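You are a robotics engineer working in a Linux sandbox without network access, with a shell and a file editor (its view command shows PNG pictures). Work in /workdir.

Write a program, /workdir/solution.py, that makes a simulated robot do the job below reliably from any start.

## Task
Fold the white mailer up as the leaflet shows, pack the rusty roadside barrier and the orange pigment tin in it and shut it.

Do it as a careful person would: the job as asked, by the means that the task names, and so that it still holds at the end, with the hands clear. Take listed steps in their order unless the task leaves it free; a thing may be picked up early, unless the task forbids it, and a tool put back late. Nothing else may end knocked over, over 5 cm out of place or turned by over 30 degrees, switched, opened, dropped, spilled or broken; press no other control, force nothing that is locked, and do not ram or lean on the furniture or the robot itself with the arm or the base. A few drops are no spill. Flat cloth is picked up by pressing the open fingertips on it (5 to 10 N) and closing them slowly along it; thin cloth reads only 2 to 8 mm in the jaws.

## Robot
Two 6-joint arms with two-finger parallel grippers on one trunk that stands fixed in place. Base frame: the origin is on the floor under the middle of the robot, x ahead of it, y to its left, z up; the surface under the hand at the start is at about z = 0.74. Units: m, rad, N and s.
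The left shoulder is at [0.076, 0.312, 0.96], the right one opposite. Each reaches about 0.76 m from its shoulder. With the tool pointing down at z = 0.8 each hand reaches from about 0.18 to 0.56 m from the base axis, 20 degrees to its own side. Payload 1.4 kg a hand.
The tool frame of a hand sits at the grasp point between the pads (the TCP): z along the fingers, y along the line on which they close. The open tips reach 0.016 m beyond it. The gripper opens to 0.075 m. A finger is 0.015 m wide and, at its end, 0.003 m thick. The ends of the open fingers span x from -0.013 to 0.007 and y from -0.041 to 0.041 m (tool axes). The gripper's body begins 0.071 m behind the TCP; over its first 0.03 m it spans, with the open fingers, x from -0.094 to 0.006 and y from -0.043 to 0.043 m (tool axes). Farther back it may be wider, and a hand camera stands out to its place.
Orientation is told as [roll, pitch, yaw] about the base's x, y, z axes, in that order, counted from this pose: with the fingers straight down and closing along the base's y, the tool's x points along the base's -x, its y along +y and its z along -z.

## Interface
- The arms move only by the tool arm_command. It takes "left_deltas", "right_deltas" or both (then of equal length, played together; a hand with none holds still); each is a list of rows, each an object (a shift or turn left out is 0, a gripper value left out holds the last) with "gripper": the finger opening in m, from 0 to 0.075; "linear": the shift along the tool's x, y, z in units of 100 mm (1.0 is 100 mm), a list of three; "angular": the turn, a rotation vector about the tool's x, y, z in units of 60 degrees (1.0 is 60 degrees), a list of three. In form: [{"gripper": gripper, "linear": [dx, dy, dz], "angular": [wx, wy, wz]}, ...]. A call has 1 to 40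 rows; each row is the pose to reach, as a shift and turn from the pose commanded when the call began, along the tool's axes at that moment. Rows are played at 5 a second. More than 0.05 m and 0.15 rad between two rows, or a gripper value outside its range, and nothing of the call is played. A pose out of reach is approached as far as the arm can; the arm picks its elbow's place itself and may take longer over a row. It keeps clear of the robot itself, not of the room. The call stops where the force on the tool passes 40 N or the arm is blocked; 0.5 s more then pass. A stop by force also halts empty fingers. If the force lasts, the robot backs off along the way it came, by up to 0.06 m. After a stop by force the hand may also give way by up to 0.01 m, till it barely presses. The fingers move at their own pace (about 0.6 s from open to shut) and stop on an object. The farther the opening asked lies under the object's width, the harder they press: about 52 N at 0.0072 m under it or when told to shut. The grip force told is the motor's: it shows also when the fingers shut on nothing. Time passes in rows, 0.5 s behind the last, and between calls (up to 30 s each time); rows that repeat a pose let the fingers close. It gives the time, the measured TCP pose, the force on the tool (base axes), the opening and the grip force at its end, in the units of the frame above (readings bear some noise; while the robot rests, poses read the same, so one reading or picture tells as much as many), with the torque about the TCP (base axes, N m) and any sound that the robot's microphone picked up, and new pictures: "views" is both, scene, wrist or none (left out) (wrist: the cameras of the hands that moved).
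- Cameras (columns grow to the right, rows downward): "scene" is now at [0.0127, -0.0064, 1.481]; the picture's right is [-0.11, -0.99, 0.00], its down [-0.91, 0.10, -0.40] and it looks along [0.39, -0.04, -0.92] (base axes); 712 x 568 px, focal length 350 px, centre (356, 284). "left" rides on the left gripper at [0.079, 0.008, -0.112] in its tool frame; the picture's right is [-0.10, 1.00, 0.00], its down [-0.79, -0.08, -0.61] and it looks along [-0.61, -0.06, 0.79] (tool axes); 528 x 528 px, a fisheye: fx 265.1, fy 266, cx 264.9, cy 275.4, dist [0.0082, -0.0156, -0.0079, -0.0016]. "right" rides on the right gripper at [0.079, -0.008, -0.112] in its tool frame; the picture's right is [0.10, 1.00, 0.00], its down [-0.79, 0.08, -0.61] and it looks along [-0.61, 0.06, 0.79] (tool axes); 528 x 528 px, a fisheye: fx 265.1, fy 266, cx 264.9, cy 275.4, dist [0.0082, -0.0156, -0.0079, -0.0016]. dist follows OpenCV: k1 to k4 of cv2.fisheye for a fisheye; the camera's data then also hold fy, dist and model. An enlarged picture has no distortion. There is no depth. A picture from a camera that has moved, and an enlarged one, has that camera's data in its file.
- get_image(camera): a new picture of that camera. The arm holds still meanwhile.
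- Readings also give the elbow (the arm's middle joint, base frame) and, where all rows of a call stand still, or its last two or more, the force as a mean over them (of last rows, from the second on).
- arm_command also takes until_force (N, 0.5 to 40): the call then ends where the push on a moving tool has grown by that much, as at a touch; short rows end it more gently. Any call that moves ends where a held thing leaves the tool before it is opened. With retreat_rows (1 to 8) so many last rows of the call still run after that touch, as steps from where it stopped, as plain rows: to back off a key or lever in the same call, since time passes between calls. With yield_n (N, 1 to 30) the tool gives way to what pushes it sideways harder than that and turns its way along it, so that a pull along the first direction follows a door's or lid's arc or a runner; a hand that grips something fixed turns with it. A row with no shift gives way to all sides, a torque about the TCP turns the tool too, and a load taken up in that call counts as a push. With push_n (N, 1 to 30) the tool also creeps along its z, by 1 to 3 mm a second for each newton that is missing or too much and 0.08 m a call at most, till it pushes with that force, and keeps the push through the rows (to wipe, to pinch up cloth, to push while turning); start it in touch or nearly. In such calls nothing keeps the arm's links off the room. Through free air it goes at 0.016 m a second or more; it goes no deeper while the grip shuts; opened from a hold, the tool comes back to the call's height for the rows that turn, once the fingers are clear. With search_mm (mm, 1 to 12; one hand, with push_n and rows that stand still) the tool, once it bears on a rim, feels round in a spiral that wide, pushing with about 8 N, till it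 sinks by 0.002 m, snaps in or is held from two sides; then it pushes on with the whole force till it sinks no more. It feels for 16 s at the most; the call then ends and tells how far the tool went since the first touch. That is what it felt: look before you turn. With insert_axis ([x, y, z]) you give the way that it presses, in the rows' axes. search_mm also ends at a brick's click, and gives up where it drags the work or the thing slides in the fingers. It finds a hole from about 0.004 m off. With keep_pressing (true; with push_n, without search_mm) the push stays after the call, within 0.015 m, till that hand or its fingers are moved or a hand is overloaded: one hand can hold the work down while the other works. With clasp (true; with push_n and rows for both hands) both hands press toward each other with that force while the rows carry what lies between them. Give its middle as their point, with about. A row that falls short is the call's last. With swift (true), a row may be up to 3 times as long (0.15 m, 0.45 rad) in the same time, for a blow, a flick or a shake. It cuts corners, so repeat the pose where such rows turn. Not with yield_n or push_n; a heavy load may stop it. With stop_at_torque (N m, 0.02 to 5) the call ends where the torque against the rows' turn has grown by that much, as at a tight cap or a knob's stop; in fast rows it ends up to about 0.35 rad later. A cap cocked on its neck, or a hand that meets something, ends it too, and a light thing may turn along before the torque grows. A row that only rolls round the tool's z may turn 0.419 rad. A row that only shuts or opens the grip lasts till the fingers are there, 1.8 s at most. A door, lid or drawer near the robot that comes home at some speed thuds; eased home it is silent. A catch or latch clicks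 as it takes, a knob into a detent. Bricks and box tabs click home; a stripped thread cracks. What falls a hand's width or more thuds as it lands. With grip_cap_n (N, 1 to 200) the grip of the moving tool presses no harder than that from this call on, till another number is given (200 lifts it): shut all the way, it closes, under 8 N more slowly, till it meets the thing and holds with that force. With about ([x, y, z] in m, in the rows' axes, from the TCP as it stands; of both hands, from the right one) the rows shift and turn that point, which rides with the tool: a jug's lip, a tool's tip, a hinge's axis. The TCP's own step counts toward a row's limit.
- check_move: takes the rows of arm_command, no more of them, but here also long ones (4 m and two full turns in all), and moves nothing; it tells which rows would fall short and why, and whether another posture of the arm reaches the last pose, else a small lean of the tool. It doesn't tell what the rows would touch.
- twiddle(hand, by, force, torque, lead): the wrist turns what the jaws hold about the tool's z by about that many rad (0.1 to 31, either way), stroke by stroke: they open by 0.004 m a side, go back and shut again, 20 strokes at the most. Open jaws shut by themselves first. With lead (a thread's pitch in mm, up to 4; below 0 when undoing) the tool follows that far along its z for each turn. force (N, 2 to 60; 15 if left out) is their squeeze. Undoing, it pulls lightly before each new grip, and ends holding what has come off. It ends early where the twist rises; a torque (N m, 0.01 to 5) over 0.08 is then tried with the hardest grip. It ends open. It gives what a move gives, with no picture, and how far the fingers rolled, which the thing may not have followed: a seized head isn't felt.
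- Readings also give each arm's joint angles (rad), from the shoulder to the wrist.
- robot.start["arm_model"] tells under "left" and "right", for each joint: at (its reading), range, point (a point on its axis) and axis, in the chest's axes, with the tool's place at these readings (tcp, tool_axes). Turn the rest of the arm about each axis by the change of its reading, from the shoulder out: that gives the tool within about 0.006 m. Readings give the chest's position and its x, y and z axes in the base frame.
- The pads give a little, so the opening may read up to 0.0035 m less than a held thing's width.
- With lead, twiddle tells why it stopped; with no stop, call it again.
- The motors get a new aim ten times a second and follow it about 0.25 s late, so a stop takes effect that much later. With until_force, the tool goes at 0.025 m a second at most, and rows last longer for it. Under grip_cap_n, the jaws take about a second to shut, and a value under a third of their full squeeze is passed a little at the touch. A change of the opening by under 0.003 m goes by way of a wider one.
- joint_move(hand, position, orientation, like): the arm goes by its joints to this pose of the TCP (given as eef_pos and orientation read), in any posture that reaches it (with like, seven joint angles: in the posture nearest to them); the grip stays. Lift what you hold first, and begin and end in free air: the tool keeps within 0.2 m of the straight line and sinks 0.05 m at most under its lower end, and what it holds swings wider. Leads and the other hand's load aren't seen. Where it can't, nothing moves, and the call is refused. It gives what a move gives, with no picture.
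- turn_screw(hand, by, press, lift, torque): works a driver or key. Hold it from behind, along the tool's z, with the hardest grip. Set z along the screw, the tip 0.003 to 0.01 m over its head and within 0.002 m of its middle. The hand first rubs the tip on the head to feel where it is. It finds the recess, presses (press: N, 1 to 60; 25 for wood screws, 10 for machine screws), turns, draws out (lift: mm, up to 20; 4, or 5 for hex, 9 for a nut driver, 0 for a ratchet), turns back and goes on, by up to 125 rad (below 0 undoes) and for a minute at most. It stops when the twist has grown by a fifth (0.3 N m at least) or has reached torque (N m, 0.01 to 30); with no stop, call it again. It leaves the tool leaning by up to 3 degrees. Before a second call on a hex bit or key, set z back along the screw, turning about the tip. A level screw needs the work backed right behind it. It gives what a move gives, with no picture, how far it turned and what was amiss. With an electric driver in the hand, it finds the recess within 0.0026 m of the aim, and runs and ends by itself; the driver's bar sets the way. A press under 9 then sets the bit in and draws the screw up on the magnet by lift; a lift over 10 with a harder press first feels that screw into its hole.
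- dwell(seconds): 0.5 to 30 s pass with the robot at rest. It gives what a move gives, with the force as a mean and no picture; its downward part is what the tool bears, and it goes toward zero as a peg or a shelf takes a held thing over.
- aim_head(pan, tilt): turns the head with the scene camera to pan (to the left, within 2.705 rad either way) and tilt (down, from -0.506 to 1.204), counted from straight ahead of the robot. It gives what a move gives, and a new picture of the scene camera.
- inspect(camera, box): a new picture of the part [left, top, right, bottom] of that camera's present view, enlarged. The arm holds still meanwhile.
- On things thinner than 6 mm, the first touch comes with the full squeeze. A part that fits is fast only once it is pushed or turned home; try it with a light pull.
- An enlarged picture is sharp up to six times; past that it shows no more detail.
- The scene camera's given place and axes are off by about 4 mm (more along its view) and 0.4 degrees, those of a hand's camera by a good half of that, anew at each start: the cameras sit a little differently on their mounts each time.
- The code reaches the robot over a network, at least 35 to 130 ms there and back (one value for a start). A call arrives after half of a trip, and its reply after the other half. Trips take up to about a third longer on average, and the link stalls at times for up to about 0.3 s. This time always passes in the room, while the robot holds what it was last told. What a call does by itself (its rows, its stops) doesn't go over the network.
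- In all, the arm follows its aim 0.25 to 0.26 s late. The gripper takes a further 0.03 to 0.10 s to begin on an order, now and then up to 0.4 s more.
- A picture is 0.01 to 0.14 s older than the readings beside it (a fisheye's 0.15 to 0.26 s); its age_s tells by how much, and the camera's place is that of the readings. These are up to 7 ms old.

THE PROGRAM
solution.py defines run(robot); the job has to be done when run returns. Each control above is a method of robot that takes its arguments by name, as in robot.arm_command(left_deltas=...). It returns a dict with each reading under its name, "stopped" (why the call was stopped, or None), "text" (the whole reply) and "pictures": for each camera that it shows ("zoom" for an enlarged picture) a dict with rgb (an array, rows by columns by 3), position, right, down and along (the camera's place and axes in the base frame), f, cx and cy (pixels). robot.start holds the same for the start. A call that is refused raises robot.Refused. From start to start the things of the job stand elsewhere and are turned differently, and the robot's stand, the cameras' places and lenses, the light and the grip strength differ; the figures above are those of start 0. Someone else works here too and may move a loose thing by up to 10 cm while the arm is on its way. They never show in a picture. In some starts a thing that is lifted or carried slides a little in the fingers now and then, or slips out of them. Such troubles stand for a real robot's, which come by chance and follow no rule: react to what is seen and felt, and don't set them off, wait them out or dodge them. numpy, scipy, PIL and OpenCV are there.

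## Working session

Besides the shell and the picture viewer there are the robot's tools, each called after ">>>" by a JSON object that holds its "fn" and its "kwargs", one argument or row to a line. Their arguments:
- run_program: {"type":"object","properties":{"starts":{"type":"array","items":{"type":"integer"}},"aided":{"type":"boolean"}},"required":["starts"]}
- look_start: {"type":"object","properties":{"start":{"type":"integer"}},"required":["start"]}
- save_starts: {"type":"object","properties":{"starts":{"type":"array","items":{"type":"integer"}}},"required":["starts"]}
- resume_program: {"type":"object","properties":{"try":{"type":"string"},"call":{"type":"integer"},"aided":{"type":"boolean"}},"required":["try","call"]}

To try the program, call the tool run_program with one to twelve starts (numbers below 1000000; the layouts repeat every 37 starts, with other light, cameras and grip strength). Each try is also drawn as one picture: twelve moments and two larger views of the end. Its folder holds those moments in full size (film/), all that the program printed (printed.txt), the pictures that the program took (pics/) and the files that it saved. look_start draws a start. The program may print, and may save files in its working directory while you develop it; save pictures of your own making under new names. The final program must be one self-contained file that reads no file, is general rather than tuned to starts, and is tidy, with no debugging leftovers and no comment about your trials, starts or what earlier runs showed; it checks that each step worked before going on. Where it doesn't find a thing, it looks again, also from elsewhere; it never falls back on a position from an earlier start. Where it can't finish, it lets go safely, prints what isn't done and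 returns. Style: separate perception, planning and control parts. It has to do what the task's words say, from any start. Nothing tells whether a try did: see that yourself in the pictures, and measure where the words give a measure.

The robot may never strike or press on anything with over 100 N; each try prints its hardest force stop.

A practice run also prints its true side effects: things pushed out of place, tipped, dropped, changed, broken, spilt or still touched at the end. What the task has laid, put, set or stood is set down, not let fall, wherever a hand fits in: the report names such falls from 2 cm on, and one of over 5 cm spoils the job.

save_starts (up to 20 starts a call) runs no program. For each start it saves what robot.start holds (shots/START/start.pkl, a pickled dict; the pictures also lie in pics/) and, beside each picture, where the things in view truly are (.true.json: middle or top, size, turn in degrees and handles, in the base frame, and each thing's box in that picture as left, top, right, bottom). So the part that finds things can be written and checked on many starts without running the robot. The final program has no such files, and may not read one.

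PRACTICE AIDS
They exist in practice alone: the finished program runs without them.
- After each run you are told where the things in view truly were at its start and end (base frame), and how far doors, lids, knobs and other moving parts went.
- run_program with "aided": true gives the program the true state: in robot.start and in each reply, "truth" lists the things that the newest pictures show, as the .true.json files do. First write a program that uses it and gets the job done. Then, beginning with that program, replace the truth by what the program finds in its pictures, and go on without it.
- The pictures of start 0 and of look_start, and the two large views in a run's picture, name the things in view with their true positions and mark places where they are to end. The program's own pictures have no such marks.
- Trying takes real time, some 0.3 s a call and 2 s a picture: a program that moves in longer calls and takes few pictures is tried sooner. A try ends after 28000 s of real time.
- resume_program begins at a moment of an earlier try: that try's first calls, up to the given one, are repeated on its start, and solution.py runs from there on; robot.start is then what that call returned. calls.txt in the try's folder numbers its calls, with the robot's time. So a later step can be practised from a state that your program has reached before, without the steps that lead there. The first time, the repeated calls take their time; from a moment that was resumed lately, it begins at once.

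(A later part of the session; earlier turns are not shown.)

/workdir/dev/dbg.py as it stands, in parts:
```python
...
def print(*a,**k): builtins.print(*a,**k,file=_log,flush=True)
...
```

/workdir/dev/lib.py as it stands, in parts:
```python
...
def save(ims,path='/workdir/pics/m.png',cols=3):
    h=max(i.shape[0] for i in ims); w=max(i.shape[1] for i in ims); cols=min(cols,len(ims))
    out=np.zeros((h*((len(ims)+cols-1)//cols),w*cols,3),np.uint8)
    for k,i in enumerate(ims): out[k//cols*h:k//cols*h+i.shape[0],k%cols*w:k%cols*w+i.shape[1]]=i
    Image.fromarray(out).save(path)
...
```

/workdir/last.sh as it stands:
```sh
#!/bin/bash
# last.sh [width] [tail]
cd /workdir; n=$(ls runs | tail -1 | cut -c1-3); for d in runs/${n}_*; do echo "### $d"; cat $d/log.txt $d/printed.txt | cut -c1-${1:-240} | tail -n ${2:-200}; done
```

>>> {"fn": "resume_program", "kwargs": {
  "try": "038_start2",
  "call": 246,
  "aided": true
}}

```text
start 2: the program ran to its end; ended at 776 s after 84 calls; force stops 0; side effects: order box right inner is still touched; picture: runs/039_start2/film.png
truly, at the start (base frame, m): white mailer middle [0.426, 0.18, 0.741], turned -42.0 degrees; rusty roadside barrier middle [0.4, -0.359, 0.752], turned 166.0 degrees; white mailer inside top [0.429, 0.183, 0.743], turned -42.0 degrees; orange pigment tin middle [0.401, -0.219, 0.749], turned 87.0 degrees; white mailer right front ear middle [0.454, 0.03, 0.741], turned to -0.0 degrees (shut 90.0, open 0.0); white mailer left inner wall middle [0.277, 0.317, 0.741], turned to 0.0 degrees (shut 90.0, open 0.0); white mailer left wall top middle [0.303, 0.293, 0.741], turned to 0.0 degrees (shut 90.0, open 0.0); white mailer left back ear middle [0.398, 0.331, 0.741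], turned to 0.0 degrees (shut 90.0, open 0.0); white mailer left outer wall middle [0.329, 0.269, 0.741], turned to 0.0 degrees (shut 90.0, open 0.0); mailer leaflet middle [0.687, -0.216, 0.873], turned -95.0 degrees; white mailer front wall middle [0.363, 0.111, 0.741], turned to 0.0 degrees (shut 90.0, open 0.0); white mailer left lid wing middle [0.47, 0.394, 0.741], turned to 0.0 degrees (shut 90.0, open 0.0); white mailer right inner wall middle [0.576, 0.044, 0.741], turned to 0.0 degrees (shut 90.0, open 0.0); white mailer right wall top middle [0.549, 0.068, 0.741], turned to 0.0 degrees (shut 90.0, open 0.0); white mailer right outer wall middle [0.523, 0.092, 0.741], turned to 0.0 degrees (shut 90.0, open 0.0); white mailer left front ear middle [0.273, 0.194, 0.741], turned to -0.0 degrees (shut 90.0, open 0.0)
truly, at the end (base frame, m): white mailer middle [0.3, 0.036, 0.756], turned -140.0 degrees; rusty roadside barrier middle [0.4, -0.359, 0.752], turned 166.0 degrees; white mailer inside top [0.303, 0.032, 0.756], turned -140.0 degrees; orange pigment tin middle [0.401, -0.218, 0.749], turned 87.0 degrees; white mailer lid middle [0.417, -0.103, 0.771], turned to -1.8 degrees (shut 90.0, open 0.0); white mailer tuck flap middle [0.473, -0.169, 0.789], turned to -0.0 degrees (shut 90.0, open 0.0); white mailer left lid wing middle [0.502, -0.032, 0.771], turned to 0.5 degrees (shut 90.0, open 0.0); white mailer back wall middle [0.359, -0.034, 0.75], turned to 27.0 degrees (shut 90.0, open 0.0); white mailer left back ear middle [0.432, 0.037, 0.775], turned to 75.4 degrees (shut 90.0, open 0.0); white mailer right lid wing middle [0.332, -0.175, 0.771], turned to 0.3 degrees (shut 90.0, open 0.0); white mailer right back ear middle [0.276, -0.094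, 0.776], turned to 74.9 degrees (shut 90.0, open 0.0); white mailer left outer wall middle [0.4, 0.12, 0.756], turned to 0.7 degrees (shut 90.0, open 0.0); white mailer front wall middle [0.265, 0.077, 0.801], turned to 86.9 degrees (shut 90.0, open 0.0); white mailer right front ear middle [0.204, -0.008, 0.796], turned to 75.8 degrees (shut 90.0, open 0.0); white mailer left front ear middle [0.365, 0.14, 0.797], turned to 37.4 degrees (shut 90.0, open 0.0); white mailer right outer wall middle [0.2, -0.049, 0.755], turned to -2.0 degrees (shut 90.0, open 0.0)
truly, parts that move: white mailer right front ear turns from 90 (shut) to 0 (open) degrees: -0 at the start, -26.7 to 149.1 on the way, 75.8 at the end; white mailer left inner wall turns from 90 (shut) to 0 (open) degrees: 0 at the start, -1.1 to 93.1 on the way, 43.7 at the end; white mailer left wall top turns from 90 (shut) to 0 (open) degrees: 0 at the start, -0.9 to 10.1 on the way, 1.1 at the end; white mailer left back ear turns from 90 (shut) to 0 (open) degrees: 0 at the start, 0 to 88.2 on the way, 75.4 at the end; white mailer left outer wall turns from 90 (shut) to 0 (open) degrees: 0 at the start, -0.2 to 1.5 on the way, 0.7 at the end; white mailer front wall turns from 90 (shut) to 0 (open) degrees: 0 at the start, 0 to 148.4 on the way, 86.9 at the end; white mailer left lid wing turns from 90 (shut) to 0 (open) degrees: 0 at the start, 0 to 0.6 on the way, 0.5 at the end; white mailer right inner wall turns from 90 (shut) to 0 (open) degrees: 0 at the start, -0.4 to 91.5 on the way, 42.4 at the end
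```

```bash
cd /workdir; ./last.sh 230 400 | grep -vE "plan . [1-9][0-9][0-9]\."
```

```text
### runs/039_start2
>> stand
  plan L 0.0 along=0 out=46 pitch=0 flip=0
  plan R 0.6 x=148 y=49 lean_x=14 lean_y=2 roll=180
  plan R 0.3 along=26 out=44 pitch=-5 flip=-0
  plan L 0.1 x=148 y=19 lean_x=-5 lean_y=4 roll=-162
  [248] look 176/219 [-0.   0.   0.3] front=46 back=37 Lbe=75 Ltop=-2 Linner=47 Rbe=75 Rtop=-2 Rinner=46 @382.0,77.2,-89.9 | front=47 back=37 Lbe=76 Linner=44 Rbe=75 Rinner=44? @381,81,-89
  [249] pinned L tip[-149, 15, 4] err[-1, -1, 1] w=0.0 F[0, -1, 21] | front=47 back=37 Lbe=76 Linner=44 Rbe=75 Rinner=44? @381,81,-89
  [251] look 294/305 [ 0. -0. -1.] front=47 back=37 Lbe=76 Ltop=-2 Linner=46 Rbe=74 Rtop=-2 Rinner=46 @382.2,80.5,-89.8 | front=47 back=37 Lbe=76 Linner=44 Rbe=75 Rinner=44? @381,81,-89
  [254] upright R tip[30, -64, 47] err[4, 0, 1] w=2.4 F[5, -4, 0] | front=88 back=37 Lbe=76 Linner=44 Rbe=75 Rinner=44? @379,82,-90
  [255] pressed R tip[36, -39, 45] err[10, 9, 0] w=10.8 F[5, -7, 1] | front=103 back=37 Lbe=76 Linner=44 Rbe=75 Rinner=44? @388,80,-87
  [256] pressed R tip[37, -23, 40] err[11, 9, -1] w=18.1 F[7, -8, 1] | front=119 back=37 Lbe=76 Linner=44 Rbe=75 Rinner=44? @388,79,-87
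  [257] pressed R tip[36, -11, 33] err[10, 9, -2] w=23.5 F[6, -9, 5] | front=135 back=37 Lbe=76 Linner=44 Rbe=75 Rinner=44? @389,79,-87
  [258] pressed R tip[36, -8, 29] err[10, 3, 3] w=28.9 F[7, -11, 7] | front=139 back=37 Lfe=-5 Lbe=76 Linner=44 Rfe=-4 Rbe=75 Rinner=44? @389,79,-87
  [259] pressed R tip[36, -5, 25] err[10, 0, 9] w=31.6 F[3, -8, 16] | front=142 back=37 Lfe=-10 Lbe=76 Linner=44 Rfe=-10 Rbe=75 Rinner=44? @390,79,-86
  [260] pressed R tip[35, -4, 22] err[9, -3, 17] w=31.3 F[-2, 0, 23] | front=145 back=37 Lfe=-18 Lbe=76 Linner=44 Rfe=-18 Rbe=75 Rinner=44? @390,79,-86
  [266] look 440/460 [ 0.4 -0.3 -0.9] front=82 back=36 Lfe=-6 Lbe=75 Ltop=-2 Linner=47 Rfe=-7 Rbe=74 Rtop=-2 Rinner=46 @392.7,76.4,-86.3 | front=83 back=37 Lfe=-7 Lbe=76 Linner=44 Rfe=-7 Rbe=75 Rinner=44? @391,79,-86
  plan L 0.0 along=1 out=46 pitch=-0 flip=1
  plan R 0.6 x=152 y=39 lean_x=14 lean_y=-4 roll=158
  plan R 0.4 along=31 out=44 pitch=-5 flip=-0
  plan L 0.1 x=143 y=15 lean_x=-7 lean_y=1 roll=180
  [269] look 196/257 [ 0.   0.  -0.1] front=82 back=36 Lfe=-7 Lbe=75 Ltop=-3 Linner=46 Rfe=-7 Rbe=76 Rtop=-2 Rinner=46 @393.0,74.1,-86.5 | front=83 back=37 Lfe=-7 Lbe=76 Linner=44 Rfe=-7 Rbe=75 Rinner=44? @391,79,-86
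  [270] pinned L tip[-142, 14, 2] err[0, 0, 0] w=0.0 F[-1, -1, 20] | front=83 back=37 Lfe=-7 Lbe=76 Linner=44 Rfe=-7 Rbe=75 Rinner=44? @391,79,-86
  [272] look 280/309 [-0.  -0.  -0.5] front=82 back=37 Lfe=-6 Lbe=76 Ltop=-3 Linner=46 Rfe=-7 Rbe=74 Rtop=-3 Rinner=45 Rwing=2 @393.9,76.5,-86.2 | front=83 back=37 Lfe=-7 Lbe=76 Linner=44 Rfe=-7 Rbe=75 Rinner=44? @391,79,-86
  [275] upright R tip[37, -60, 47] err[6, 3, 1] w=2.4 F[6, -5, 0] | front=88 back=36 Lfe=-7 Lbe=76 Linner=44 Rfe=-7 Rbe=75 Rinner=44? @395,79,-85
  [276] pressed R tip[35, -40, 46] err[4, 8, 0] w=11.1 F[-5, 2, 0] | front=108 back=36 Lfe=-7 Lbe=76 Linner=44 Rfe=-7 Rbe=75 Rinner=44? @396,79,-84
  [277] pressed R tip[34, -18, 42] err[3, 14, 0] w=17.3 F[0, -2, 1] | front=130 back=36 Lfe=-7 Lbe=76 Linner=44 Rfe=-7 Rbe=75 Rinner=44? @396,79,-84
  [278] pressed R tip[34, -10, 35] err[3, 10, 0] w=23.5 F[4, -8, 3] | front=139 back=36 Lfe=-7 Lbe=76 Linner=44 Rfe=-7 Rbe=75 Rinner=44? @396,79,-84
  [279] pressed R tip[34, -7, 31] err[3, 4, 4] w=28.9 F[1, -6, 9] | front=142 back=36 Lfe=-12 Lbe=76 Linner=44 Rfe=-12 Rbe=75 Rinner=44? @396,79,-84
  [280] pressed R tip[34, -4, 27] err[3, 0, 10] w=31.9 F[5, -10, 18] | front=146 back=36 Lfe=-20 Lbe=76 Linner=44 Rfe=-20 Rbe=75 Rinner=44? @397,79,-84
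  [281] pressed R tip[33, -3, 24] err[2, -1, 19] w=31.3 F[-1, -2, 22] | front=148 back=36 Lfe=-27 Lbe=76 Linner=44 Rfe=-27 Rbe=75 Rinner=44? @397,79,-84
  [287] look 421/446 [ 0.1 -0.2 -0.6] front=86 back=36 Lfe=-11 Lbe=75 Ltop=-2 Linner=47 Rfe=-11 Rbe=74 Rtop=-3 Rinner=45 @399.6,75.5,-84.3 | front=87 back=36 Lfe=-11 Lbe=76 Linner=44 Rfe=-11 Rbe=75 Rinner=44? @398,78,-84
== stand call 287 t=677 real=498
>> rfe
  plan L 3.4 along=-3 out=42 pitch=92 flip=0
  [290] look 132/138 [-0.   0.  -1.6] front=86 back=35 Lfe=-11 Lbe=75 Ltop=-2 Linner=47 Rfe=-11 Rbe=74 Rwall=2 Rtop=-3 Rinner=45 @398.7,74.0,-84.5 | front=87 back=36 Lfe=-11 Lbe=76 Linner=44? Rfe=-11 Rbe=75 Rinner=42 @398,78,-84
  [293] gripped L tip[138, -64, 40] err[2, 6, 3] w=1.9 F[-4, -2, 0] | front=88 back=36 Lfe=-11 Lbe=76 Linner=44? Rfe=-11 Rbe=75 Rinner=42 @399,77,-82
  [294] led L tip[132, -37, 39] err[1, 3, 1] w=1.9 F[-10, -8, 5] | front=89 back=36 Lfe=-11 Lbe=76 Linner=44? Rfe=24 Rbe=75 Rinner=42 @387,80,-76
  [295] led L tip[110, -20, 40] err[3, 2, 1] w=1.9 F[5, 3, 4] | front=89 back=36 Lfe=-11 Lbe=76 Linner=44? Rfe=65 Rbe=75 Rinner=42 @385,81,-75
  [296] led L tip[81, -23, 38] err[4, 2, 0] w=2.2 F[-2, -5, 4] | front=89 back=36 Lfe=-11 Lbe=76 Linner=44? Rfe=107 Rbe=75 Rinner=42 @385,82,-75
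  [297] led L tip[59, -45, 38] err[3, 2, 0] w=1.9 F[5, 4, 3] | front=89 back=36 Lfe=-11 Lbe=76 Linner=44? Rfe=149 Rbe=75 Rinner=42 @384,87,-74
  [298] led L tip[76, -25, 38] err[1, 1, 0] w=1.9 F[-2, -3, 4] | front=89 back=36 Lfe=-11 Lbe=76 Linner=44? Rfe=109 Rbe=75 Rinner=42 @384,87,-74
  [299] led L tip[96, -16, 39] err[2, 3, 3] w=1.9 F[-8, -9, 1] | front=90 back=36 Lfe=-11 Lbe=76 Linner=44? Rfe=81 Rbe=75 Rinner=42 @382,84,-72 z2 tilt1
  [302] look 420/445 [-0.3 -0.3 -2.7] front=87 back=34 lid=2 Lfe=-11 Lbe=75 Linner=48 Rfe=86 Rbe=74 Rwall=2 Rtop=-3 Rinner=45 Rwing=2 @384.2,81.2,-72.2 | front=87 back=36 Lfe=-11 Lbe=76 Linner=44? Rfe=76 Rbe=75 Rinner=42 @382,83,-
== rfe call 302 t=714 real=560
>> lfe
  plan R 9.3 along=-7 out=42 pitch=111 flip=-0
  [305] look 123/128 [-0.  -0.  -1.3] front=86 back=35 lid=2 Lfe=-10 Lbe=75 Ltop=-2 Linner=47 Rfe=86 Rbe=74 Rwall=2 Rtop=-3 Rinner=45 Rwing=2 @383.7,81.6,-72.0 | front=87 back=36 Lfe=-11 Lbe=76 Linner=44 Rfe=76 Rbe=75 Rinner=42? @
  [308] gripped R tip[-132, -65, 42] err[4, 5, 1] w=1.9 F[4, -3, -1] | front=88 back=36 Lfe=-10 Lbe=76 Linner=44 Rfe=76 Rbe=75 Rinner=42? @384,85,-73 z2 tilt1
  [309] led R tip[-126, -40, 40] err[5, 0, -2] w=1.9 F[8, -8, 4] | front=89 back=36 Lfe=16 Lbe=75 Linner=44 Rfe=76 Rbe=75 Rinner=42? @361,64,-87 z2 tilt1
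  [310] led R tip[-105, -24, 40] err[2, -2, -2] w=1.9 F[6, -7, 2] | front=90 back=36 Lfe=21 Lbe=75 Linner=44 Rfe=76 Rbe=75 Rinner=42? @294,43,-124
  [311] led R tip[-77, -25, 39] err[0, -1, -3] w=1.9 F[5, -6, 5] | front=90 back=36 Lfe=59 Lbe=75 Linner=44 Rfe=76 Rbe=75 Rinner=42? @287,42,-128
  [312] led R tip[-56, -44, 39] err[0, 2, -2] w=2.2 F[0, -1, 3] | front=90 back=36 Lfe=99 Lbe=75 Linner=44 Rfe=76 Rbe=75 Rinner=42? @284,39,-131
  [313] led R tip[-73, -26, 40] err[2, 0, -2] w=1.9 F[-2, 1, 3] | front=90 back=36 Lfe=59 Lbe=75 Linner=44 Rfe=76 Rbe=75 Rinner=42? @284,39,-131
  [314] led R tip[-90, -16, 41] err[3, 3, 1] w=1.9 F[4, -5, 0] | front=90 back=36 Lfe=31 Lbe=75 Linner=44 Rfe=76 Rbe=75 Rinner=42? @284,43,-133 z4 tilt2
  [317] look 43/409 [-0.6  0.  -0.2] front=72 back=35 lid=2 Lfe=96 Lbe=75 Ltop=-3 Linner=46 Rfe=86 Rbe=74 Rwall=2 Rtop=-3 Rinner=45 Rwing=2 @367.5,74.5,-71.3 | front=87 back=35 Lfe=37 Lbe=75 Linner=44 Rfe=76 Rbe=75 Rinner=42? @284
== lfe call 317 t=754 real=620
>> rside
  plan R 0.0 along=-5 out=27 pitch=5 flip=1
  [319] look 40/305 [0.2 0.2 0.3] front=72 back=32 Lfe=96 Lbe=75 Ltop=-3 Linner=46 Rfe=86 Rbe=73 Rtop=-4 Rinner=45 Rwing=2 @363.4,65.7,-65.6 | front=87 back=30 Lfe=37? Lbe=75 Linner=44? Rfe=76 Rbe=75 Rwall=-2 Rinner=42? @302,31,-1
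  [322] gripped R tip[188, -6, 26] err[4, 0, 0] w=0.0 F[1, 3, -1] | front=87 back=25 lid=-2 Lfe=37? Lbe=75 Linner=44? Rfe=76 Rbe=75 Rwall=-3 Rinner=42? @300,35,-140 z17 tilt15
  [323] led R tip[175, -4, 30] err[6, 2, 0] w=0.0 F[0, -3, 1] | front=87 back=27 lid=-2 Lfe=37 Lbe=75 Linner=44? Rfe=76? Rbe=75 Rwall=-2 Rinner=42? @300,35,-140 z16 tilt14
  [324] led R tip[166, -4, 43] err[4, 2, -1] w=0.0 F[0, 7, -3] | front=87 back=27 lid=-2 Lfe=37 Lbe=75 Linner=44? Rfe=76? Rbe=75 Rwall=-2 Rinner=42? @300,36,-140 z15 tilt14
  [325] led R tip[155, -5, 65] err[4, 1, -2] w=0.0 F[4, -10, 1] | front=87 back=27 lid=-2 Lfe=37 Lbe=75 Linner=44? Rfe=76 Rbe=75 Rwall=-2? Rinner=42? @300,36,-140 z15 tilt13
  [326] led R tip[129, -4, 87] err[4, 2, -1] w=0.0 F[4, -8, 0] | front=87 back=27 lid=-2 Lfe=37 Lbe=75 Linner=44 Rfe=76? Rbe=75 Rwall=-2? Rinner=42? @300,36,-140 z15 tilt13
  [327] led R tip[166, -4, 66] err[4, 1, 1] w=0.0 F[0, -1, 0] | front=87 back=27 lid=-2 Lfe=37 Lbe=75 Linner=44? Rfe=76 Rbe=75 Rwall=-2? Rinner=42? @300,36,-140 z15 tilt13
  [330] look 40/613 [0.2 0.3 0.4] front=72 back=32 lid=2 Lfe=96 Lbe=74 Lwall=-3 Ltop=-4 Linner=45 Rfe=86 Rbe=73 Rwall=32 Rtop=-4 Rinner=60 Rwing=2 @362.9,48.5,-64.5 | front=87 back=27 lid=-2 Lfe=37 Lbe=75 Linner=44? Rfe=76 Rbe=75 
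== rside call 330 t=776 real=658
>> rroll
  plan R 0.0 along=17 pitch=50 tilt=45
  plan R 0.0 along=-26 pitch=40 tilt=45
  plan R 0.0 along=0 pitch=48 tilt=45
  plan R 0.0 along=-17 pitch=33 tilt=45
  ~^^^
  File "solution.py", line 1853, in <lambda>
    ('rfe',lambda J:J.fold_front_ear('right')),('lfe',lambda J:J.fold_front_ear('left')),('rside',lambda J:J.crease_side('right')),('rroll',lambda J:J.roll_in('right',prop_move)),
                                                                                                                                                     ~~~~~~~~~^^^^^^^^^^^^^^^^^^^
  File "solution.py", line 1749, in roll_in
    self.prop(hold) if hold_move is prop_move else self.pin(hold)
    ~~~~~~~~~^^^^^^
  File "solution.py", line 1604, in prop
    stroke = self.take(hold)
  File "solution.py", line 1568, in take
    hand, stroke = plan.hand, self.approach(plan)
                              ~~~~~~~~~~~~~^^^^^^
  File "solution.py", line 1539, in approach
    raise Stuck(f"no hand can get at {plan.move.what}")
sol.Stuck: no hand can get at the left back ear
```

```bash
cd /workdir; python3 - <<'E'
from PIL import Image
import glob
fs=['runs/039_start2/ov%03d.jpg'%n for n in (287,302,317)]
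import os
print([f for f in sorted(glob.glob('runs/039_start2/ov*'))])
ims=[Image.open(f) for f in fs if os.path.exists(f)]
W=max(i.width for i in ims); H=sum(i.height for i in ims)
o=Image.new('RGB',(W,H)); y=0
for i in ims: o.paste(i,(0,y)); y+=i.height
o.save('pics/m.png'); print(o.size)
E
```

```text
['runs/039_start2/ov248.jpg', 'runs/039_start2/ov251.jpg', 'runs/039_start2/ov266.jpg', 'runs/039_start2/ov269.jpg', 'runs/039_start2/ov272.jpg', 'runs/039_start2/ov287.jpg', 'runs/039_start2/ov290.jpg', 'runs/039_start2/ov302.jpg', 'runs/039_start2/ov305.jpg', 'runs/039_start2/ov317.jpg', 'runs/039_start2/ov319.jpg', 'runs/039_start2/ov330.jpg']
(1240, 1704)
```

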